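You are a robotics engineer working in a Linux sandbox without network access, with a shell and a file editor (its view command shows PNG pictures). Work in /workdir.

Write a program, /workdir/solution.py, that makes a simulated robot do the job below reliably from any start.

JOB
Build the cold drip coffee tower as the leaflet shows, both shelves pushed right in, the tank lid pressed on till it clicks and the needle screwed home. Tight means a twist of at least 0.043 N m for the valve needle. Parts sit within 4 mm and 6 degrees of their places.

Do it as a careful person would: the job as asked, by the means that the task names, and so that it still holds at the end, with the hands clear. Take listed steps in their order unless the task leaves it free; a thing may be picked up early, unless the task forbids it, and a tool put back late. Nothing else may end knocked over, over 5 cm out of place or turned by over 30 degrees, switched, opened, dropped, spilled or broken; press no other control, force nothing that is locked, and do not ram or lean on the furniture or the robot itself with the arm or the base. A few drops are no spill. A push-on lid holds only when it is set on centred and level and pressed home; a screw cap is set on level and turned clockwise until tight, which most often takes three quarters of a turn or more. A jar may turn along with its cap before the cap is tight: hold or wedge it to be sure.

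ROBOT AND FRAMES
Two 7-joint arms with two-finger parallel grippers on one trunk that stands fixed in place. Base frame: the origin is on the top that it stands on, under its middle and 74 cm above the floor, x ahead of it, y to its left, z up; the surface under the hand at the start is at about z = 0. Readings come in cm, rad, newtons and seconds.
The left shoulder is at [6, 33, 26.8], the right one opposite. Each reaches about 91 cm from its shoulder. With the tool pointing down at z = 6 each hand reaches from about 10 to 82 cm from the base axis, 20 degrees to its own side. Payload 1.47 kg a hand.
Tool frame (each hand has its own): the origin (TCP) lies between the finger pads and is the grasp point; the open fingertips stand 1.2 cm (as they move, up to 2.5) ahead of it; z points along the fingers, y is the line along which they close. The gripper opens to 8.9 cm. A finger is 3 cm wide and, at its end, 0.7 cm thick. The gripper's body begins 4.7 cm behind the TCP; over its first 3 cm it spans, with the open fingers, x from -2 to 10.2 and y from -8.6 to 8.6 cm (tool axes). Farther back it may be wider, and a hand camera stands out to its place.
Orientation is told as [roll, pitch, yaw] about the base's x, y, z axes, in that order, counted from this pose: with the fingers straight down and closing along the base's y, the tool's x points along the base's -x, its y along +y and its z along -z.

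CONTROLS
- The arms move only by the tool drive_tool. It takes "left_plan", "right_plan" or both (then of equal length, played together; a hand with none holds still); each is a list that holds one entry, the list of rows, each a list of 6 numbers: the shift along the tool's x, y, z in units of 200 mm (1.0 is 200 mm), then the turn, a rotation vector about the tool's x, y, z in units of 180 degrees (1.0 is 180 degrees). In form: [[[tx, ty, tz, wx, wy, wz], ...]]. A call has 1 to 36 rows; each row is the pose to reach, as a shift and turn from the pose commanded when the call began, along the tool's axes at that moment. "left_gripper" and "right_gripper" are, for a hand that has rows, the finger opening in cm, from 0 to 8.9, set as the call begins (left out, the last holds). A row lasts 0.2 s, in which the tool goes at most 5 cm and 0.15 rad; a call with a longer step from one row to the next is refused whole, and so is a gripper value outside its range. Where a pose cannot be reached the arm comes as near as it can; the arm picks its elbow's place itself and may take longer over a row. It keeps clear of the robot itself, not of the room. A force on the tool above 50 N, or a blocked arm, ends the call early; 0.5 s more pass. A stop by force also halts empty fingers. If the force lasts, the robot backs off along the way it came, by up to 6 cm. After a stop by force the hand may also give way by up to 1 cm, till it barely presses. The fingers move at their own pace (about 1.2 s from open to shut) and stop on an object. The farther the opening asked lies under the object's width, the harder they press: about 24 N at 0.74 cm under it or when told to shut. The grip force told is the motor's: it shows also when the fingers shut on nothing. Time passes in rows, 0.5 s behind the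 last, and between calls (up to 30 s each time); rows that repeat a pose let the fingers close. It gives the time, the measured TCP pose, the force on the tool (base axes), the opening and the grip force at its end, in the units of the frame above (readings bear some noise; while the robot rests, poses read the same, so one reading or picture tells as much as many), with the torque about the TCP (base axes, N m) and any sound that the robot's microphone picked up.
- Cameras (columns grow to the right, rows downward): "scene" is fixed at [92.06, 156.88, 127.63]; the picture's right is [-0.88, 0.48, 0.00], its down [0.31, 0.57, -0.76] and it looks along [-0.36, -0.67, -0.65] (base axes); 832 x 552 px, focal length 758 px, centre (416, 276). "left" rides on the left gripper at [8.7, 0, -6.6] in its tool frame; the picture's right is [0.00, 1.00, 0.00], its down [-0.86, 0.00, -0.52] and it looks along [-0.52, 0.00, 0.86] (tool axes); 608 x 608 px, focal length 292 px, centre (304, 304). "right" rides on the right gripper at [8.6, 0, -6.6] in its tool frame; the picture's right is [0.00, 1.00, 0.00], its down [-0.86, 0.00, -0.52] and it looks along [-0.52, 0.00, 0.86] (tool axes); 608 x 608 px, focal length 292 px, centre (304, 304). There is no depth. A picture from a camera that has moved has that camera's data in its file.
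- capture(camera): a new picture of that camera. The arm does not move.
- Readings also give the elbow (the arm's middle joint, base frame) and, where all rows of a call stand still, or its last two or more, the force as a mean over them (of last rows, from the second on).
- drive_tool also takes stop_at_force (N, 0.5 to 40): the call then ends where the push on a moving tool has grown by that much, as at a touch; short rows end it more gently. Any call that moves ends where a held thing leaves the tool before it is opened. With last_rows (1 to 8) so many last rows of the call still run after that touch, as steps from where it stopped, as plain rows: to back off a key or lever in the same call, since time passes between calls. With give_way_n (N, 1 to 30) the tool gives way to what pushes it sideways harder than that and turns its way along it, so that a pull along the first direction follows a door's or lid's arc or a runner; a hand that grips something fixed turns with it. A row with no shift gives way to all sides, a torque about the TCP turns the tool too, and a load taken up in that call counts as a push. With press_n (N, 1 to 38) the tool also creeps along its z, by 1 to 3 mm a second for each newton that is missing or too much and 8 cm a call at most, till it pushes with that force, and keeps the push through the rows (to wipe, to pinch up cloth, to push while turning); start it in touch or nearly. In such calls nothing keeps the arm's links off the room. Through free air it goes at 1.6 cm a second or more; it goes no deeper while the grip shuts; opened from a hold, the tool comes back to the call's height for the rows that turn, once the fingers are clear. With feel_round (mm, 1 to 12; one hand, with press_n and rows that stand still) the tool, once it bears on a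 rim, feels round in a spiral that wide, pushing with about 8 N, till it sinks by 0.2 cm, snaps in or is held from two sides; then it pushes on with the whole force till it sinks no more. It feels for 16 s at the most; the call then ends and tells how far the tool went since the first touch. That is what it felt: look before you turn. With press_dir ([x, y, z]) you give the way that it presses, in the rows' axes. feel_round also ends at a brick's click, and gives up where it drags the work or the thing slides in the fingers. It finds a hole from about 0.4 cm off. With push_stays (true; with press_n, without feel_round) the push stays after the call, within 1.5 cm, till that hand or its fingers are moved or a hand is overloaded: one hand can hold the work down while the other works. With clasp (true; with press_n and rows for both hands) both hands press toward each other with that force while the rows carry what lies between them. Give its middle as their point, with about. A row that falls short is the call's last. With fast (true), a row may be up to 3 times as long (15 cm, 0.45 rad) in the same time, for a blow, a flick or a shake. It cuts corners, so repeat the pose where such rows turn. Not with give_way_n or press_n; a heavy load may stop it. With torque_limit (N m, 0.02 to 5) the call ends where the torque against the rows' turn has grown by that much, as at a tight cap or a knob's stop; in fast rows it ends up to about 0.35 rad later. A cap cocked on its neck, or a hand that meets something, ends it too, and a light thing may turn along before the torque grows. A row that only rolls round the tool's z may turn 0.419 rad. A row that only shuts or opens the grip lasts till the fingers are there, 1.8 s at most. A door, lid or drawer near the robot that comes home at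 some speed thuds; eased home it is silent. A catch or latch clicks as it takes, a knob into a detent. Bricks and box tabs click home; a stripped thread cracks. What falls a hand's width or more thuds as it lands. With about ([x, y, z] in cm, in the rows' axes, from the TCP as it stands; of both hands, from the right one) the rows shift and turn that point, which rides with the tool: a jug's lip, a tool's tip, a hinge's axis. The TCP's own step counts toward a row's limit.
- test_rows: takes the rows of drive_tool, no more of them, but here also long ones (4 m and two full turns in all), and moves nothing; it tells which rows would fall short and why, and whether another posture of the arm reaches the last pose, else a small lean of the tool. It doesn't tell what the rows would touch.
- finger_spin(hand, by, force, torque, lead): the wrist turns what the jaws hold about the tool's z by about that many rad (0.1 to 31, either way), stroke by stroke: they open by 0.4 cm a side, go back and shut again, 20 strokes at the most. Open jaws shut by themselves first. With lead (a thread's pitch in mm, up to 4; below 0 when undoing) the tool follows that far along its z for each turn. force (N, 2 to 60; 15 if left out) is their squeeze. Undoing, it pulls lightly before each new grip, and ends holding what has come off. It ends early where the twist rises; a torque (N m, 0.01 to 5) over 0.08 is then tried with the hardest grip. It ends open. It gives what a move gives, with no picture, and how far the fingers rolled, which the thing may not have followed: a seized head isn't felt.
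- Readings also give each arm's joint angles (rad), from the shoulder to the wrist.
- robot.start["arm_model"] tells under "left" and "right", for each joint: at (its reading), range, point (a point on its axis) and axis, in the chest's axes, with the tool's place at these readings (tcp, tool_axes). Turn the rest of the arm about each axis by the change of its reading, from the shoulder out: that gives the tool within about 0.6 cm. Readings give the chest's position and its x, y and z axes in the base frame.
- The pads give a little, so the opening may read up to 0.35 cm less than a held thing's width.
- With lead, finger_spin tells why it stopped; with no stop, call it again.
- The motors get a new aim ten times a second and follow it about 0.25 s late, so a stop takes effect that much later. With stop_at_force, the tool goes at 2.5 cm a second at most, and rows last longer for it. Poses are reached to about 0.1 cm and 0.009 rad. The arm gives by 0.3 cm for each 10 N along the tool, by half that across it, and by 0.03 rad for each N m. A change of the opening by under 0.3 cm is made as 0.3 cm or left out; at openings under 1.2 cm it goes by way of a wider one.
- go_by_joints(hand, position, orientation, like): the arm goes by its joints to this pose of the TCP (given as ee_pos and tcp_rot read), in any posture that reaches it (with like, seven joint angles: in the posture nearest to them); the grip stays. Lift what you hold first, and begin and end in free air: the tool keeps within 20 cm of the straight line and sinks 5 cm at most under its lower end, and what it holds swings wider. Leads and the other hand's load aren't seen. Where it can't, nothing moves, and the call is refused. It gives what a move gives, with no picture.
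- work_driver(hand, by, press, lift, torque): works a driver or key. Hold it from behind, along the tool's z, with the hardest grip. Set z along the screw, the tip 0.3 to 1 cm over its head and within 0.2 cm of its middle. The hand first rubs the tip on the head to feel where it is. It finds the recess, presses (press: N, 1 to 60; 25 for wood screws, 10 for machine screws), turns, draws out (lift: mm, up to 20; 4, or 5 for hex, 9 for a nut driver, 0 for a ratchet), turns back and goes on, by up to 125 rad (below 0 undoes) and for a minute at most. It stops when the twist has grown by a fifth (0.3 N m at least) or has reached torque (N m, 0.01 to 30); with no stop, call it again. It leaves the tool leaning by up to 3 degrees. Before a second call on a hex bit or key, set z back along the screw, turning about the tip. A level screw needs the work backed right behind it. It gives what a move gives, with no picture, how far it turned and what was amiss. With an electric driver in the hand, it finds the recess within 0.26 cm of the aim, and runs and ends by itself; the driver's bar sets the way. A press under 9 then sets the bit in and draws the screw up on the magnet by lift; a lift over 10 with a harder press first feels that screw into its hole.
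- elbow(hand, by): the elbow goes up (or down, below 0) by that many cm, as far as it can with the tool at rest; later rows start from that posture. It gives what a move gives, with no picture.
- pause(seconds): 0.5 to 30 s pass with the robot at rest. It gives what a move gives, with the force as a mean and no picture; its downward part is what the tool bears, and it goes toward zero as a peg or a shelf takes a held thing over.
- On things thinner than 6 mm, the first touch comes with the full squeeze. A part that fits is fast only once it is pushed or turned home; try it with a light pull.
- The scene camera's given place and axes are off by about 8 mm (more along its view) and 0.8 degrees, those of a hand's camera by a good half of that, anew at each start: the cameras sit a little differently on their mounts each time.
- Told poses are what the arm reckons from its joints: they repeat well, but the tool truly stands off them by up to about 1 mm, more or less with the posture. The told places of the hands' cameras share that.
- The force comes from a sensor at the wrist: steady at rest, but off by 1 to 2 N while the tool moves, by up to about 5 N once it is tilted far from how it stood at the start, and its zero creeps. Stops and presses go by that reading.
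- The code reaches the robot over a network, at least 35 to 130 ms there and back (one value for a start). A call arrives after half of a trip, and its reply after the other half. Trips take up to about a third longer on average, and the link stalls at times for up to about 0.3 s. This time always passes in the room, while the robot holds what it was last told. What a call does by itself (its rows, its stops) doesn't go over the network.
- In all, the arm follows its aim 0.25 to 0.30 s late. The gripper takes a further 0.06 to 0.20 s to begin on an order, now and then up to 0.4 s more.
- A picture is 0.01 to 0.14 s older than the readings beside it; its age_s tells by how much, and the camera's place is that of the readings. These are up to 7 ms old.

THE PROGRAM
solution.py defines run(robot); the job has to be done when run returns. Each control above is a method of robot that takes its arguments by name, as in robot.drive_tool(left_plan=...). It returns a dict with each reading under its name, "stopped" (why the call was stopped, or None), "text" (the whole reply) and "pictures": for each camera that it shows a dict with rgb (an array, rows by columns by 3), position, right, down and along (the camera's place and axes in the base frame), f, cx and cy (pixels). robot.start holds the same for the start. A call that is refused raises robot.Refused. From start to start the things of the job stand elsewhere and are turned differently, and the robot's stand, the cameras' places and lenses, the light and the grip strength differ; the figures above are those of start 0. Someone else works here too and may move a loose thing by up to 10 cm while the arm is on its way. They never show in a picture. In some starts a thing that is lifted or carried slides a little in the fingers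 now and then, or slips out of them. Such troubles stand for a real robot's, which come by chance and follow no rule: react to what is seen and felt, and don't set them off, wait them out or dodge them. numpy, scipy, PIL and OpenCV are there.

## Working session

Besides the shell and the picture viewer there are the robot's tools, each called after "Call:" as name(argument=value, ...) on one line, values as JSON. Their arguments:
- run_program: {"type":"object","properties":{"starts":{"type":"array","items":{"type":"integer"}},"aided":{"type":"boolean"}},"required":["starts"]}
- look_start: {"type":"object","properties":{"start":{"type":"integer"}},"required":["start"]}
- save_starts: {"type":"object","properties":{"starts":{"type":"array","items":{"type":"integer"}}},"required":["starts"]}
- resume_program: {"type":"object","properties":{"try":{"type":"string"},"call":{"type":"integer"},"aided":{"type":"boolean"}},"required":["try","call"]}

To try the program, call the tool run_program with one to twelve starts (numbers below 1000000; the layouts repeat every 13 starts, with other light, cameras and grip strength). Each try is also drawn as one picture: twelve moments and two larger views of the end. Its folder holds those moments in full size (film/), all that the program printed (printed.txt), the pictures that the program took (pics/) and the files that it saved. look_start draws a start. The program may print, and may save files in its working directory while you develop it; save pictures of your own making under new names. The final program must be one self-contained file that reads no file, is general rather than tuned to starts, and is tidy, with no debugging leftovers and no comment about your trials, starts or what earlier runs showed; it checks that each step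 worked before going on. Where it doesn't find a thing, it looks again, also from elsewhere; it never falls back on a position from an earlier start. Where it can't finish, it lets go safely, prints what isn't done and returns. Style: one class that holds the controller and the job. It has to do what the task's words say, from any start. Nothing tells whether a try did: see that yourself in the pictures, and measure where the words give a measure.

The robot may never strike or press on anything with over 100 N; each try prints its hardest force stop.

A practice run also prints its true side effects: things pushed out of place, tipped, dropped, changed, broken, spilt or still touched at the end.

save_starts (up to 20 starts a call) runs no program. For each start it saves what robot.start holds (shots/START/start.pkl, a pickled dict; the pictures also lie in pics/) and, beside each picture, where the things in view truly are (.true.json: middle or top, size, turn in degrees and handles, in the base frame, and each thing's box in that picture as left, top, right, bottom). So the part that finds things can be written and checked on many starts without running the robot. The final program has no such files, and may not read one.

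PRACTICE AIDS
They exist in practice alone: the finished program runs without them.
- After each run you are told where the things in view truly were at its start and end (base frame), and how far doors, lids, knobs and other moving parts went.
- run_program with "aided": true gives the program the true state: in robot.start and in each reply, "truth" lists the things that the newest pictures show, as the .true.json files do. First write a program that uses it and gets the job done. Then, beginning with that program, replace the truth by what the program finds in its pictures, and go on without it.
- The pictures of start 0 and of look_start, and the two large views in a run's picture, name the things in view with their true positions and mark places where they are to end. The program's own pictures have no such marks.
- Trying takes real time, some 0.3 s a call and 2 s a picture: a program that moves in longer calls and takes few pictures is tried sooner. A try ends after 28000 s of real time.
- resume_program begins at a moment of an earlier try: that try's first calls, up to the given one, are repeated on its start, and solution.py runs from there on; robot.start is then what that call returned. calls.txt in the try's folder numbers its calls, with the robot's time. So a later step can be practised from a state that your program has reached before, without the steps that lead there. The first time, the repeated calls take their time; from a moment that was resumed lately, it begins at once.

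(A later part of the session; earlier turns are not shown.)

```bash
cd /workdir; ls; ls dev runs; cat dev/core.py
```

```text
dev
pics
runs
shots
solution.py
start0
dev:
__pycache__
core.py
exp.py
lib.py
mont.py
ortho.py

runs:
002_start6
004_start7
005_start0
006_start0
007_start0
008_start10
009_start10
010_start10
011_start13
011_start14
011_start15
011_start16
011_start17
011_start18
011_start19
011_start20
011_start21
011_start22
011_start23
011_start24
import numpy as np
from scipy.spatial import ConvexHull
from scipy.spatial.transform import Rotation

UP = np.array([0.0, 0.0, 1.0])
TOOL_DOWN = np.diag([-1.0, 1.0, -1.0])
HANDS = ("left", "right")
FULL_OPEN = 8.9

MAST = np.array([(0, 0, 3, 6.0), (0, 0, 10, 5.0), (-9, 0, 11, 3.5)]
                + [(-1 - 19 * t, 0, 12 + 76 * t, 3.0) for t in np.linspace(0, 1.2, 20)])


class Trouble(Exception):
    """A step did not work out."""


def unit(v):
    v = np.asarray(v, float)
    return v / np.linalg.norm(v, axis=-1, keepdims=True)


def heading(angle):
    return np.array([np.cos(angle), np.sin(angle), 0.0])


def frame(position=(0, 0, 0), rotation=np.eye(3)):
    pose = np.eye(4)
    pose[:3, :3], pose[:3, 3] = rotation, position
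    return pose


def spin(axis, angle):
    return Rotation.from_euler(axis, angle).as_matrix()


def standing(position, yaw=0.0):
    return frame(position, spin("z", yaw))


def tool_pose(position, yaw, lean=0.0):
    """Fingers down, the camera toward yaw + pi; a positive lean lifts the camera's side."""
    return frame(position, spin("z", yaw) @ spin("y", lean) @ TOOL_DOWN)


def shifted(pose, offset):
    return frame(offset) @ pose


def apply(pose, points):
    return np.asarray(points, float) @ pose[:3, :3].T + pose[:3, 3]


def yaw_of(pose):
    return np.arctan2(pose[1, 0], pose[0, 0])


def tip_length(opening):
    """How far the fingertips stand ahead of the TCP."""
    return np.sqrt(5.5 ** 2 - (opening / 2 - 0.9) ** 2) - 3.0


def hand_balls(opening):
    """Spheres (x, y, z, radius) that cover the hand, in the tool frame."""
    half, tip = opening / 2, tip_length(opening)
    side = [(x, half + 0.45, tip - 0.6, 0.6) for x in (-0.95, 0, 0.95)]
    side += [(x, half + 0.75, tip - z, 0.85) for x in (-0.7, 0.7) for z in (1.8, 3.2, 4.6)]
    side += [(0, half + 2.5, tip - 6, 1.2), (0, 4.5 + 0.72 * half, -4.7 - 0.4 * half, 1.2),
             (0, 3, -6.8, 2.5), (0, 2.1, -10, 3.1)]
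    middle = [(0, 0, -6.8, 2.5), (0, 0, -13.5, 4.4), (9.1, 0, -7.7, 2.0),
              (6.6, 0, -9.6, 0.9), (4.9, 0, -10.7, 0.9)]
    return np.array(side + [(x, -y, z, r) for x, y, z, r in side] + middle)


def solid(pose, centre, half, radius=0.0):
    """A box with half sizes `half`, widened by `radius` in its x-y plane."""
    return np.r_[apply(pose, centre), pose[:3, :3].ravel(), half, radius]


def distance_to(solids, points):
    """Signed distance from each point to the nearest solid."""
    points = np.asarray(points)
    nearest = np.full(points.shape[:-1], 1e3)
    for s in solids:
        d = np.abs((points - s[:3]) @ s[3:12].reshape(3, 3)) - s[12:15]
        flat = (np.hypot(np.maximum(d[..., 0], 0), np.maximum(d[..., 1], 0))
                + np.minimum(np.maximum(d[..., 0], d[..., 1]), 0) - s[15])
        nearest = np.minimum(nearest, np.hypot(np.maximum(flat, 0), np.maximum(d[..., 2], 0))
                             + np.minimum(np.maximum(flat, d[..., 2]), 0))
    return nearest


def ball_gap(a, b):
    """Least gap between two sets of spheres, for each posture."""
    d = np.linalg.norm(a[..., :, None, :3] - b[..., None, :, :3], axis=-1)
    return (d - a[..., :, None, 3] - b[..., None, :, 3]).min(axis=(-1, -2))


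class Core:
    def __init__(self, robot):
        self.robot = robot
        self.state = dict(robot.start)
        self.rng = np.random.default_rng(0)
        self.chains = {hand: self.read_chain(hand) for hand in HANDS}
        self.aims = {hand: self.measured(hand) for hand in HANDS}
        self.hand = "left"
        self.things = {}
        self.load = np.zeros((0, 4))
        self.room = None

    # ---- readings ----

    def call(self, control, **arguments):
        reply = getattr(self.robot, control)(**arguments)
        self.state.update(reply)
        return reply

    def reading(self, name, hand=None):
        return np.array(self.state[f"{hand or self.hand}_{name}"], float)

    def measured(self, hand=None):
        turn = Rotation.from_euler("xyz", self.reading("tcp_rot", hand)).as_matrix()
        return frame(self.reading("ee_pos", hand), turn @ TOOL_DOWN)

    @property
    def aim(self):
        return self.aims[self.hand]

    # ---- kinematics ----

    def read_chain(self, hand):
        model = self.state["arm_model"][hand]
        chest = frame(self.state["chest position"], np.transpose(self.state["chest axes"]))
        axes = unit(model["axis"]) @ chest[:3, :3].T
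        tool = frame(model["tcp"], Rotation.from_matrix(np.transpose(model["tool_axes"])).as_matrix())
        low, high = np.transpose(model["range"])
        return dict(at=np.array(model["at"]), low=low, high=high, axes=axes, tool=chest @ tool,
                    points=apply(chest, model["point"]), side=np.sign(axes[0, 2]),
                    cross=np.cross(np.eye(3), axes[:, None]))

    def forward(self, q, hand=None):
        """Tool poses, joint points and joint axes for an array of postures."""
        chain = self.chains[hand or self.hand]
        change = (np.atleast_2d(q) - chain["at"])[..., None, None]
        cross = chain["cross"]
        turns = np.eye(3) + np.sin(change) * cross + (1 - np.cos(change)) * (cross @ cross)
        pose = np.tile(np.eye(4), (len(turns), 1, 1))
        points, axes = np.zeros((2, len(turns), 7, 3))
        for j in range(7):
            points[:, j] = pose[:, :3, :3] @ chain["points"][j] + pose[:, :3, 3]
            axes[:, j] = pose[:, :3, :3] @ chain["axes"][j]
            pose[:, :3, :3] = pose[:, :3, :3] @ turns[:, j]
            pose[:, :3, 3] = points[:, j] - pose[:, :3, :3] @ chain["points"][j]
        return pose @ chain["tool"], points, axes

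    def inverse(self, goals, q, rounds):
        """Moves each posture by least joint motion to its goal; tells which got there."""
        chain = self.chains[self.hand]
        q = np.array(q, float)
        for _ in range(rounds):
            poses, points, axes = self.forward(q)
            turn = Rotation.from_matrix(goals[:, :3, :3] @ poses[:, :3, :3].transpose(0, 2, 1))
            error = np.c_[(goals[:, :3, 3] - poses[:, :3, 3]) / 25, turn.as_rotvec()]
            levers = np.cross(axes, poses[:, None, :3, 3] - points) / 25
            jacobian = np.concatenate([levers, axes], axis=2)
            normal = jacobian.transpose(0, 2, 1) @ jacobian + 1e-3 * np.eye(6)
            step = (jacobian @ np.linalg.solve(normal, error[..., None]))[..., 0]
            q += step / np.maximum(1, np.abs(step).max(axis=1, keepdims=True) / 0.4)
            q[:, 6] = (q[:, 6] + np.pi) % (2 * np.pi) - np.pi
            q[:, :6] = np.clip(q[:, :6], chain["low"][:6], chain["high"][:6])
        inside = np.all((q > chain["low"] + 0.1) & (q < chain["high"] - 0.1), axis=1)
        return q, inside & (np.linalg.norm(error, axis=1) < 4e-3) & (q[:, 3] > 0.6)

    def arm_balls(self, q, hand=None):
        """Tool poses, and spheres over the arm: seven up to the upper arm, the elbow, the rest."""
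        poses, p, a = self.forward(q, hand)
        side = self.chains[hand or self.hand]["side"]
        shoulder, upper, elbow, wrist = p[:, 0], p[:, 2] - p[:, 0], p[:, 3], p[:, 4]
        fore, back = -side * a[:, 4], -poses[:, :3, 2]
        balls = [(shoulder - 22 * UP, 5.8), (shoulder - 15 * UP, 5.2), (shoulder - 8 * UP, 5.2),
                 (shoulder, 5.4), (shoulder + 7.5 * side * a[:, 1], 5.4),
                 (shoulder + 0.27 * upper + 6 * side * a[:, 1], 5.4),
                 (shoulder + 0.5 * upper + side * a[:, 1], 5.4), (shoulder + 0.75 * upper, 5.2),
                 (elbow, 5.4), (elbow - 6.5 * side * a[:, 3], 5.4),
                 (wrist + 28 * fore - 4 * side * a[:, 3], 5.4), (wrist + 21 * fore, 5.0),
                 (wrist + 14 * fore, 5.0), (wrist + 7 * fore - 4 * side * a[:, 5], 4.5),
                 (wrist - 5 * side * a[:, 5], 4.8), (wrist + side * a[:, 5], 4.6),
                 (poses[:, :3, 3] + 24.5 * back, 5.0), (poses[:, :3, 3] + 18.5 * back, 4.2)]
        return poses, np.stack([np.c_[c, np.full(len(c), r)] for c, r in balls], axis=1)

    # ---- keeping clear ----

    def obstacles(self, without=()):
        return [s for name, pose in self.things.items() if name not in without
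                for s in self.solids_of(name, pose)]

    def carried_balls(self, poses, opening):
        local = np.vstack([hand_balls(opening), self.load])
        centres = local[:, :3] @ poses[:, :3, :3].transpose(0, 2, 1) + poses[:, None, :3, 3]
        return np.concatenate([centres, np.broadcast_to(local[:, 3:], centres.shape[:2] + (1,))], axis=2)

    def hand_gap(self, poses, opening, near=()):
        """Gap between the hand with its load and all things but those that it works on."""
        balls = self.carried_balls(poses, opening)
        return (distance_to(self.obstacles(near), balls[..., :3]) - balls[..., 3]).min(axis=1)

    def arm_gap(self, q, opening):
        """Gap between the arm and the things, the table, the walls and the rest of the robot."""
        other = HANDS[self.hand == "left"]
        other_pose, other_arm = self.arm_balls(self.reading("joint angles", other), other)
        other_hand = hand_balls(FULL_OPEN)
        fixed = np.vstack([MAST, other_arm[0], np.c_[apply(other_pose[0], other_hand[:, :3]), other_hand[:, 3]]])
        poses, arm = self.arm_balls(q)
        outer = np.concatenate([arm[:, 12:], self.carried_balls(poses, opening)], axis=1)
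        links = arm[:, 6:]
        gaps = [(distance_to(self.obstacles(), links[..., :3]) - links[..., 3]).min(axis=1) - 0.5,
                (links[..., 2] - links[..., 3]).min(axis=1) - 1,
                ball_gap(links, fixed) - 1, ball_gap(outer, fixed) - 1, ball_gap(outer, arm[:, :8])]
        if self.room is not None:
            beyond = (arm[:, 7:12, :2] @ self.room[:, :2].T + self.room[:, 2]).max(axis=(1, 2))
            gaps.append(3 - beyond)
        return np.min(gaps, axis=0)

    def mark_room(self):
        """The walls are unseen, so the elbows keep to the hull of places that are surely free."""
        spots = [chain["points"][0] + 11 * heading(a) for chain in self.chains.values()
                 for a in np.arange(12) * np.pi / 6]
        spots += [pose[:3, 3] for pose in self.things.values()]
        spots += [self.robot.start[f"{hand}_ee_pos"] for hand in HANDS]
        self.room = ConvexHull(np.array(spots)[:, :2]).equations

    def choose(self, routes, opening, near=(), costs=None, least=0.3):
        """Picks the best of some routes of tool poses; gives its index and first posture."""
        routes = np.array(routes)
        count, length = routes.shape[:2]
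        costs = np.zeros(count) if costs is None else np.array(costs, float)
        gaps = self.hand_gap(routes.reshape(-1, 4, 4), opening, near).reshape(count, length).min(axis=1)
        costs = costs + np.maximum(0, 2.5 - gaps) ** 2
        order = [i for i in np.argsort(costs) if gaps[i] > least]
        for first in range(0, len(order), 12):
            index = np.repeat(order[first:first + 12], 30)
            q, cost = self.postures(routes[index], opening)
            best = np.argmin(cost + costs[index])
            if np.isfinite(cost[best]):
                return index[best], q[best]
        raise Trouble("no free posture reaches there")

    def postures(self, routes, opening):
        """Tries a random posture on each route, from its last pose back to its first."""
        chain = self.chains[self.hand]
        now = self.reading("joint angles")
        toward = routes[:, -1, :2, 3] - chain["points"][0, :2]
        spread = self.rng.choice([0.15, 0.5, 1.0], (len(routes), 1)) * [1, 0.5, 1.3, 0.3, 1.5, 0.5, 0]
        q = [0, 0.1, 0, 1.8, 0, 1.2, 0] + spread * self.rng.normal(size=(len(routes), 7))
        q[:, 0] += chain["side"] * np.arctan2(toward[:, 1], toward[:, 0])
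        q[::10] = now
        q, good = self.inverse(routes[:, -1], q, 30)
        cost = np.where(good, 0.0, np.inf)
        for step in range(routes.shape[1] - 1, -1, -1):
            alive = np.flatnonzero(np.isfinite(cost))
            if not len(alive):
                break
            moved, good = self.inverse(routes[alive, step], q[alive], 6)
            gap = self.arm_gap(moved, opening)
            good &= (gap > 0.8) & (np.abs(moved - q[alive]).max(axis=1) < 1.0)
            slack = np.minimum(moved - chain["low"], chain["high"] - moved).min(axis=1)
            strain = (0.4 * np.maximum(0, 3.5 - gap) ** 2 + 8 * np.maximum(0, 0.4 - slack)
                      + 4 * np.maximum(0, 1.0 - moved[:, 3]) + 0.5 * np.abs(moved[:, [2, 4]]).sum(axis=1)
                      + 2 * np.maximum(0, 0.3 - moved[:, 5]))
            cost[alive] = np.where(good, np.maximum(cost[alive], strain), np.inf)
            q[alive] = moved
        return q, cost + 0.15 * np.abs(q - now).sum(axis=1)

    def gaps_along(self, a, b):
        """Gaps along the straight way between two postures, with the fingers kept downward."""
        q = np.linspace(a, b, int(np.abs(b - a).max() / 0.04) + 2)
        opening = float(self.reading("opening"))
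        poses = self.forward(q)[0]
        balls = self.carried_balls(poses, opening)
        gaps = np.min([self.arm_gap(q, opening) + 1, self.hand_gap(poses, opening),
                       (balls[..., 2] - balls[..., 3]).min(axis=1)], axis=0)
        return np.where(poses[:, 2, 2] < -0.3, gaps, -1)

    def find_way(self, start, goal):
        """A list of postures with free straight ways between them (two growing trees)."""
        chain = self.chains[self.hand]
        ends = [min(2.5, 0.8 * self.gaps_along(q, q)[0]) for q in (start, goal)]

        def free(a, b):
            gaps = self.gaps_along(a, b)
            q = np.linspace(a, b, len(gaps))
            need = np.min([np.full(len(q), 2.5)] + [end + 5 * np.abs(q - at).max(axis=1)
                                                   for end, at in zip(ends, (start, goal))], axis=0)
            return np.all(gaps >= np.where(need > 0, need, need - 1))

        def grow(tree, target, limit):
            way = min(tree, key=lambda w: np.abs(w[-1] - target).sum())
            step = target - way[-1]
            new = way[-1] + step * min(1, limit / np.abs(step).max())
            if free(way[-1], new):
                tree.append(way + [new])
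                return tree[-1]
            return None

        if free(start, goal):
            return [start, goal]
        trees = [[start]], [[goal]]
        for attempt in range(600):
            spread = min(1.0, 0.25 + attempt / 200)
            target = start + (goal - start) * self.rng.random() + spread * self.rng.normal(size=7)
            mine = grow(trees[attempt % 2], np.clip(target, chain["low"] + 0.15, chain["high"] - 0.15), 0.7)
            theirs = mine and grow(trees[1 - attempt % 2], mine[-1], np.inf)
            if theirs:
                way = theirs + mine[-2::-1] if attempt % 2 else mine + theirs[-2::-1]
                short = [0]
                while short[-1] < len(way) - 1:
                    short.append(next(j for j in range(len(way) - 1, short[-1], -1)
                                      if j == short[-1] + 1 or free(way[short[-1]], way[j])))
                return [way[j] for j in short]
        raise Trouble("no free way there")

    # ---- moving ----

    def travel(self, goal):
        """Goes to a posture by the joints, round all that is known to stand in the way."""
        way = self.find_way(self.reading("joint angles"), goal)
        legs = list(zip(way, way[1:]))
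        while legs:
            a, b = legs.pop(0)
            poses = self.forward(np.linspace(a, b, 15))[0]
            path = poses[:, :3, 3]
            stray = path - np.linspace(path[0], path[-1], 15)
            if np.linalg.norm(stray, axis=1).max() > 12 or path[:, 2].min() < path[[0, -1], 2].min() - 3:
                legs[:0] = [(a, (a + b) / 2), ((a + b) / 2, b)]
                continue
            angles = Rotation.from_matrix(poses[-1, :3, :3] @ TOOL_DOWN).as_euler("xyz")
            try:
                reply = self.call("go_by_joints", hand=self.hand, position=path[-1].tolist(),
                                  orientation=angles.tolist(), like=b.tolist())
            except self.robot.Refused as refusal:
                raise Trouble(f"the arm refused a move: {refusal}") from refusal
            self.aims[self.hand] = self.measured() if reply["stopped"] else poses[-1]
            if reply["stopped"]:
                raise Trouble(f"the arm was stopped on its way: {reply['stopped']}")

    def go(self, routes, opening, near=(), costs=None, least=0.3):
        """Goes to the first pose of the best route, and gives that route's index."""
        index, posture = self.choose(routes, opening, near, costs, least)
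        self.travel(posture)
        return index

    def line(self, goal, step=3.0, opening=None, hold=0, **options):
        """Drives the tool straight to a pose; tells whether the call was stopped on the way."""
        while True:
            start = self.aim
            change = np.linalg.inv(start) @ goal
            shift, turn = change[:3, 3], Rotation.from_matrix(change[:3, :3]).as_rotvec()
            count = int(max(np.linalg.norm(shift) / step, np.linalg.norm(turn) / min(0.12, step / 10))) + 1
            parts = np.minimum(np.arange(1, min(count + hold, 36) + 1) / count, 1)
            rows = np.outer(parts, np.r_[shift / 20, turn / np.pi])
            arguments = {f"{self.hand}_plan": [rows.tolist()], **options}
            if opening is not None:
                arguments[f"{self.hand}_gripper"] = float(opening)
            reply = self.call("drive_tool", **arguments)
            done = parts[-1]
            if "short by" in reply["text"]:
                self.aims[self.hand] = self.measured()
                raise Trouble("the tool fell short of its pose")
            if reply["stopped"]:
                if "on the row's line" not in reply["stopped"] or not shift.any():
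                    self.aims[self.hand] = self.measured()
                    return True
                got = (np.linalg.inv(start) @ self.measured())[:3, 3]
                done = got @ shift / (shift @ shift)
            self.aims[self.hand] = start @ frame(shift * done, Rotation.from_rotvec(turn * done).as_matrix())
            if reply["stopped"] or done == 1:
                return bool(reply["stopped"])

    def grip(self, opening):
        self.line(self.aim, opening=opening)
        return float(self.reading("opening"))
```

```bash
cd /workdir; cat dev/exp.py; cat solution.py; cat dev/mont.py dev/ortho.py
```

```text
import pickle,time
from core import *
np.set_printoptions(precision=2,suppress=True,linewidth=200)
CAM=frame([8.65,0,-6.57],Rotation.from_matrix(np.array([[0,1,0],[-.856,0,-.517],[-.517,0,.856]]).T).as_matrix())
SZ={'carafe':(2.9,7.2),'ring':(2.9,1.7),'collar':(2.6,1.8),'glass':(2.5,6.1),'basket':(2.7,4),'plate':(2.4,2.4),'nozzle':(2.6,2.3),'tank':(2.9,7.1),'lid':(2.9,1.6)}
def cam_pose(eye,target,down):
    a=unit(np.subtract(target,eye)); d=np.asarray(down,float); d=unit(d-a*(d@a))
    return frame(eye,np.c_[np.cross(d,a),d,a])@np.linalg.inv(CAM)
class Exp(Core):
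    def solids_of(s,name,T):
        k=name.rstrip('12')
        if k in SZ: r,h=SZ[k]; return [solid(T,(0,0,h/2),(0,0,h/2),r)]
        if k=='base': return [solid(T,(0,0,1.3),(8.5,6,1.3))]
        if k=='block': return [solid(T,(0,0,1.3),(8.5,4,1.3)),solid(T,(5.5,0,2.3),(0,0,2.3),1)]
        if k=='upright': return [solid(T,(0,0,12.25),(.6,3,12.25))]
        if k=='shelf': return [solid(T,(0,0,.5),(7.6,3.1,.5)),solid(T,(0,-4.6,.5),(1.4,1.5,.5))]
        if k=='needle': return [solid(T,(0,0,1.2),(0,0,1.2),3)]
        if k=='leaflet': return [solid(T@frame((0,0,13.25),spin('x',.942)),(0,0,0),(21,16.4,.3))]
    def truth(s,cam='scene',set=True):
        o=s.call('capture',camera=cam); return s.take(o['truth'],set)
    def take(s,tr,set=True):
        s.T={}
        for t in tr:
            k=t['name'].split()[-1]; c=np.array(t['centre']); y=np.radians(t['yaw']); c[2]=t['foot_top_z'][0]
            if k=='needle': c[2]=0
            T=standing(c,y)
            if k=='shelf': T=T@frame((0,1.5,0))
            if k in('shelf','upright'): k+='2' if k+'1' in s.T else '1'
            s.T[k]=t
            if set: s.things[k]=T
        return s.T
    def ts(s,*ks):
        T=s.truth(set=False)
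        print('   TRUE',' | '.join(f"{k} {T[k]['centre']} y{T[k]['yaw']} t{T[k]['tilt']}" for k in ks if k in T))
    def sh(s,tag=''):
        h=s.hand; o=s.state
        x=[l[:130] for l in o['text'].split('\n') if not l.startswith(('time','left_','right_','chest','left joints','right joints'))]
        x=' / '.join(x).replace('the force on the tool changed by as much as was asked; the commanded pose now lies on the row','FORCE')
        print(f"{tag} t{o['time']} p{o[h+'_ee_pos']} e{s.measured()[:3,3]-s.aim[:3,3]} r{o[h+'_tcp_rot']} F{o[h+'_ft_force']} T{o[h+'_torque']} w{o[h+'_opening']} {x}")
    def snap(s,name,h=None):
        h=h or s.hand
        o=s.call('capture',camera=h); pic=dict(o['pictures'][h]); pic['truth']=o.get('truth')
        if h!='scene': pic['tool']=s.measured(h); pic['opening']=float(s.reading('opening',h)); pic['hand']=h; pic['q']=s.reading('joint angles',h)
        pickle.dump(pic,open(name+'.pkl','wb')); return pic
    def view(s,name,eyes,target,downs):
        try: s.go([[cam_pose(e,target,d)] for e in eyes for d in downs],8.9,least=1.5); s.snap(name)
        except Trouble as e: print(name,e)
    def pick(s,k,z,w,yaws=np.arange(12)*np.pi/6,at=(0,0,0),lean=0,lift=9):
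        c=apply(s.things[k],at)*[1,1,0]
        G=[tool_pose(c+UP*z,y,lean) for y in yaws]
        i=s.go([[shifted(g,UP*lift),shifted(g,UP*4),g] for g in G],w,near=[k])
        s.line(shifted(G[i],UP*2),opening=w)
        old=s.things[k]; s.truth(s.hand,set=False)
        if k in SZ and k in s.T and np.linalg.norm(np.array(s.T[k]['centre'][:2])-old[:2,3])>.3:
            print('MOVED',k); s.things[k]=standing([*s.T[k]['centre'][:2],0]); s.line(shifted(G[i],UP*lift)); return s.pick(k,z,w,yaws,at,lean,lift)
        s.line(G[i],step=.5,hold=2); s.grip(0); s.sh('grip '+k)
        s.hold=np.linalg.inv(s.measured())@s.things[k]; T=s.things.pop(k)
        pts=[(0,0,z,SZ[k][0]) for z in (1,SZ[k][1]-1)] if k in SZ else [(0,0,z,3) for z in range(2,24,3)] if k[0]=='u' else [(x,0,.5,3.2) for x in(-5,0,5)] if k[0]=='s' else [(0,0,0,4)]
        pts=np.array(pts,float); s.load=np.c_[apply(s.hold,pts[:,:3]),pts[:,3]]
        s.line(shifted(G[i],UP*2.5),step=.5); s.line(shifted(G[i],UP*lift)); return G[i]
    def drop(s,k,w):
        s.things[k]=s.measured()@s.hold; s.load=np.zeros((0,4)); s.grip(w)
def aimed(point,yaw,lean,seen):
    T=tool_pose((0,0,0),yaw,lean); return shifted(T,np.asarray(point)-apply(T@CAM,seen))
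import sys
sys.path.insert(0,'/workdir/dev')
from exp import *
def run(robot):
    s=Exp(robot); s.take(robot.start['truth']); s.mark_room()
    for h in HANDS:
        s.hand=h; p=s.aim[:3,3]; s.line(shifted(s.aim,UP*(42-p[2])))
    for h in HANDS:
        s.hand=h; side=1 if h=='left' else -1
        for i,y in enumerate((side*np.pi/2,-side*np.pi/2)):
            try:
                s.go([[aimed((36,side*30,0),y,.543,(0,0,54))]],8.9); s.snap(f'survey_{h}{i}')
            except Trouble as e: print(h,i,e)
    B=s.things['base']; s.hand='left' if B[1,3]>0 else 'right'
    c=apply(B,(0,0,2.6))
    for k in range(6):
        seen=(0,-3,21) if k<4 else ((k-4.5)*26,-8,30)
        opts=[(k*np.pi/2+d,l) for d in (0,-.35,.35,-.7,.7) for l in (0,.25,.5)]
        try:
            t=time.process_time()
            i=s.go([[aimed(c,y,l,seen)] for y,l in opts],8.9,costs=[abs(y-k*np.pi/2)*2+l*2 for y,l in opts],least=2); s.snap(f'calib{k}')
            print(k,np.round(opts[i],2),s.reading('joint angles'),round(time.process_time()-t,1))
        except Trouble as e: print(k,e)
    if 'press' in s.state['text']: print(s.state['text'][-200:])
import sys,pickle,numpy as np
from PIL import Image
def load(f):
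    if f.endswith('.pkl'): return Image.fromarray(pickle.load(open(f,'rb'))['rgb'])
    return Image.open(f).convert('RGB')
def mont(ims,cols,out='/tmp/a.png',scale=1):
    ims=[load(i) if isinstance(i,str) else (Image.fromarray(i) if isinstance(i,np.ndarray) else i) for i in ims]
    ims=[i.resize((int(i.width*scale),int(i.height*scale)),Image.LANCZOS) for i in ims]
    w=max(i.width for i in ims);h=max(i.height for i in ims); rows=-(-len(ims)//cols)
    W=Image.new('RGB',(w*cols,h*rows))
    for k,i in enumerate(ims): W.paste(i,((k%cols)*w,(k//cols)*h))
    W.save(out)
if __name__=='__main__':
    mont(sys.argv[3:],int(sys.argv[1]),scale=float(sys.argv[2]))
import numpy as np,cv2,pickle
def cam(p): return np.array(p['position'],float),np.c_[p['right'],p['down'],p['along']]
def proj(p,X):
    t,R=cam(p); c=(np.asarray(X,float)-t)@R
    return c[...,:2]/c[...,2:]*p['f']+[p['cx']-.5,p['cy']-.5]
def back(p,uv,z=0):
    t,R=cam(p); d=R@np.array([(uv[0]-p['cx'])/p['f'],(uv[1]-p['cy'])/p['f'],1]); return t+d*(z-t[2])/d[2]
def ortho(p,o,ex,ey,n,m):
    i,j=np.meshgrid(np.arange(n),np.arange(m)); X=np.array(o)+i[...,None]*np.array(ex)+j[...,None]*np.array(ey)
    uv=proj(p,X).astype(np.float32); return cv2.remap(p['rgb'],uv[...,0],uv[...,1],cv2.INTER_CUBIC)
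def start(i): return pickle.load(open(f'/workdir/shots/{i}/start.pkl','rb'))
```

```bash
cd /workdir; ls runs/011_start13 runs/011_start17; cat runs/011_start13/printed.txt | head -30; cat runs/011_start13/calls.txt | head -40; cat shots/0/pics/*scene*.true.json | head -c 3000; cd dev; python mont.py 3 0.7 ../runs/011_start17/survey_left0.pkl ../runs/011_start17/survey_right0.pkl ../runs/011_start17/survey_right1.pkl ../runs/011_start17/calib0.pkl ../runs/011_start17/calib1.pkl ../runs/011_start17/calib4.pkl
```

```text
runs/011_start13:
calib0.pkl
calib1.pkl
calib3.pkl
calib4.pkl
calib5.pkl
calls.txt
film
film.png
pics
printed.txt
solution.py
survey_left0.pkl
survey_right0.pkl
survey_right1.pkl

runs/011_start17:
calib0.pkl
calib1.pkl
calib2.pkl
calib3.pkl
calib4.pkl
calib5.pkl
calls.txt
film
film.png
pics
printed.txt
solution.py
survey_left0.pkl
survey_left1.pkl
survey_right0.pkl
survey_right1.pkl
left 1 no free posture reaches there
0 [0.  0.5] [ 0.83 -0.38 -0.59  2.63 -0.06  1.32 -2.79] 0.3
1 [1.22 0.5 ] [-1.03 -0.92  0.58  2.92  0.66  1.58 -2.85] 0.4
2 the arm was stopped on its way: stopped (left hand): the arm was blocked (upper arm on something outside); the commanded pose is now the measured one
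3 [4.71 0.5 ] [ 0.77 -0.5   0.28  2.76 -0.14  1.29  2.63] 0.3
4 [6.28 0.25] [-1.12 -0.98  0.63  2.55  0.34  1.66  2.36] 0.4
5 [7.85 0.25] [-1.29 -1.09  0.74  2.51  0.81  1.78 -2.44] 0.3
1 1.5 s drive_tool
2 2.6 s drive_tool
3 8.6 s go_by_joints
4 8.7 s capture
5 11.0 s go_by_joints
6 11.1 s capture
7 14.2 s go_by_joints
8 17.4 s go_by_joints
9 17.5 s capture
10 20.0 s go_by_joints
11 20.1 s capture
12 23.4 s go_by_joints
13 25.0 s go_by_joints
14 25.1 s capture
15 29.5 s go_by_joints
16 31.2 s go_by_joints
17 34.3 s go_by_joints
18 36.0 s go_by_joints
19 43.3 s go_by_joints
20 43.4 s capture
21 46.1 s go_by_joints
22 47.6 s go_by_joints
23 47.7 s capture
24 54.3 s go_by_joints
25 54.4 s capture
{"time_s": 0.0, "things": [{"name": "slate base", "centre": [20.0, 25.8, 1.3], "size": [17.0, 12.0, 2.6], "yaw": -92.0, "tilt": 0, "foot_top_z": [0.0, 2.6], "box": [381, 243, 450, 300]}, {"name": "slotted upright", "centre": [28.9, 1.5, 12.8], "size": [1.2, 6.0, 24.5], "yaw": 91.0, "tilt": 0, "foot_top_z": [0.6, 25.1], "box": [329, 153, 354, 231]}, {"name": "slotted shelf", "centre": [48.6, 20.1, 0.5], "size": [15.2, 9.2, 1.0], "yaw": -153.0, "tilt": 0, "foot_top_z": [0.0, 1.0], "box": [269, 271, 327, 315]}, {"name": "slotted upright", "centre": [28.8, 7.0, 12.8], "size": [1.2, 6.0, 24.5], "yaw": 91.0, "tilt": 0, "foot_top_z": [0.6, 25.1], "box": [338, 163, 364, 243]}, {"name": "slotted shelf", "centre": [40.3, -15.5, 0.5], "size": [15.2, 9.2, 1.0], "yaw": 134.0, "tilt": 0, "foot_top_z": [0.0, 1.0], "box": [258, 197, 315, 223]}, {"name": "coffee carafe", "centre": [35.1, 24.4, 3.6], "size": [5.8, 5.8, 7.2], "yaw": 93.0, "tilt": 0, "foot_top_z": [0.0, 7.2], "box": [347, 261, 371, 296]}, {"name": "funnel ring", "centre": [33.9, 42.3, 0.9], "size": [5.8, 5.7, 1.7], "yaw": -41.0, "tilt":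 0, "foot_top_z": [0.0, 1.7], "box": [384, 319, 408, 340]}, {"name": "rubber collar", "centre": [56.6, 40.7, 0.9], "size": [5.2, 5.1, 1.8], "yaw": 6.0, "tilt": 0, "foot_top_z": [0.0, 1.8], "box": [292, 347, 315, 367]}, {"name": "brew glass", "centre": [26.8, 70.4, 3.1], "size": [5.0, 5.0, 6.1], "yaw": -81.0, "tilt": 0, "foot_top_z": [0.0, 6.1], "box": [473, 375, 498, 408]}, {"name": "coffee basket", "centre": [30.4, 55.8, 2.0], "size": [5.4, 5.3, 4.0], "yaw": 59.0, "tilt": 0, "foot_top_z": [0.0, 4.0], "box": [425, 344, 449, 371]}, {"name": "shower plate", "centre": [43.4, 39.7, 1.2], "size": [4.8, 4.8, 2.4], "yaw": -79.0, "tilt": 0, "foot_top_z": [0.0, 2.4], "box": [345, 329, 365, 344]}, {"name": "drip nozzle", "centre": [46.0, 47.5, 1.2], "size": [5.2, 5.1, 2.3], "yaw": 154.0, "tilt": 0, "foot_top_z": [0.0, 2.3], "box": [347, 349, 371, 370]}, {"name": "water tank", "centre": [46.4, 72.7, 3.6], "size": [5.8, 5.8, 7.1], "yaw": 1.0, "tilt": 0, "foot_top_z": [0.0, 7.1], "box": [395, 412, 424, 453]}, {"name": "tank lid", "centre": [49.7, 60.0, 0.8], "size": [5.8, 5.7, 1.6], "yaw": -100.0, "tilt": 0, "foot_top_z": [0.0, 1.6], "box": [354, 393, 381, 417]}, {"name": "valve needle", "centre": [11.7, 11.0, 0.8], "size": [2.4, 2.4, 8.5], "yaw": -144.0, "tilt": 82, "foot_top_z": [-1.3, 2.9], "box": [400, 226, 431, 236]}, {"name": "parts block", "centre": [28.8, 7.0, 2.3], "size": [17.0, 8.0, 4.5], "yaw": 91.0, "tilt": 0, "foot_top_z": [0.0, 4.5], "box": [328, 224, 380, 266]}]}
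```

View /workdir/start0/pics/000_scene.png

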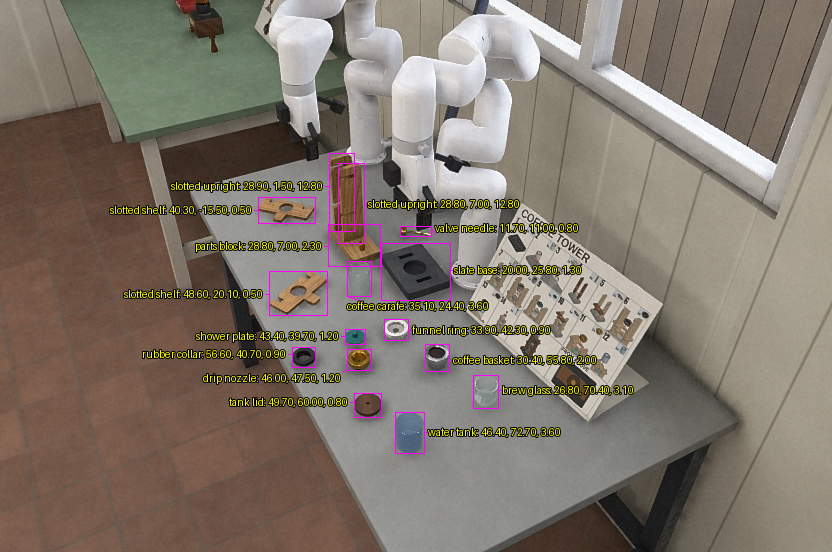

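View /tmp/a.png

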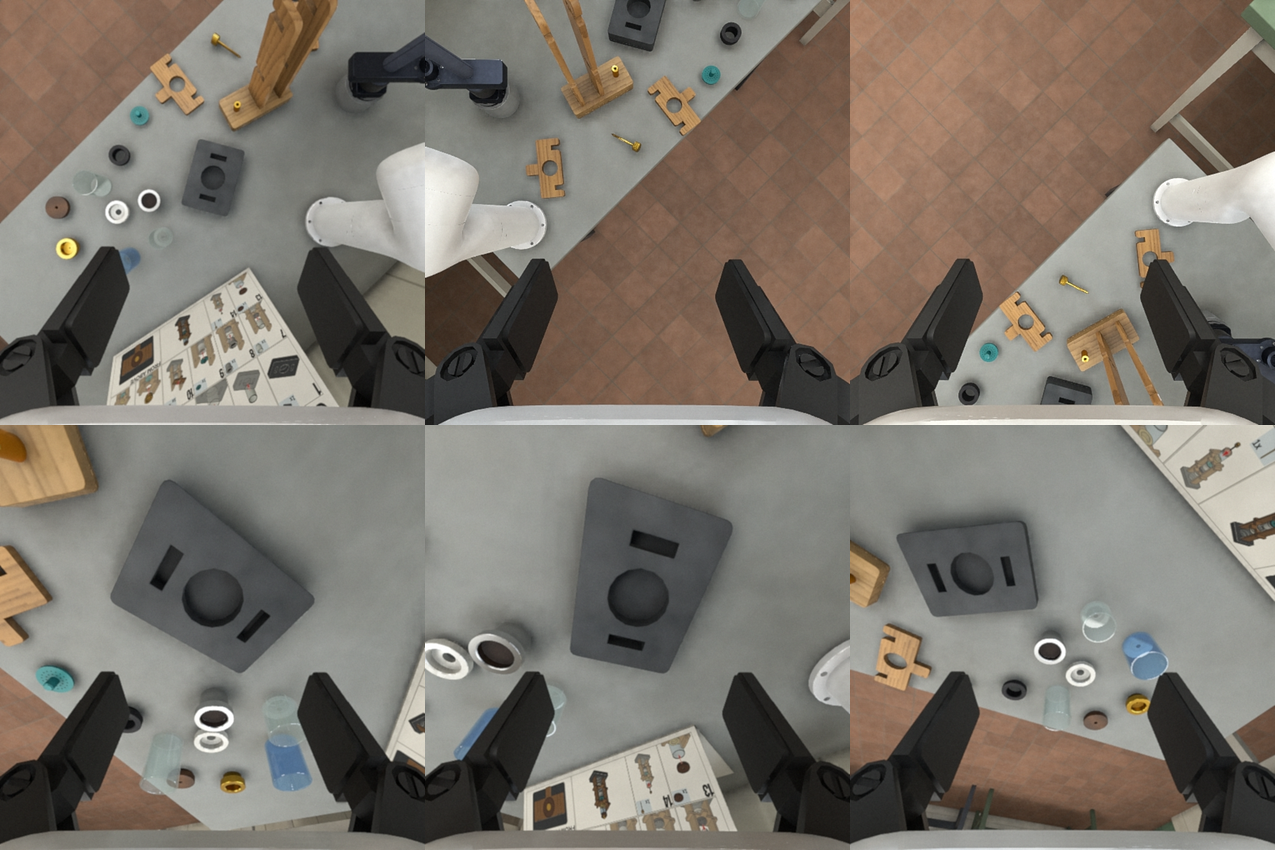

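```bash
cd /workdir/dev; python mont.py 4 0.78 $(for i in 13 14 15 16 18 19 20 21 22 23 24; do echo ../runs/011_start$i/survey_left0.pkl; done) ../runs/011_start19/survey_right0.pkl
```

```text
(no output)
```

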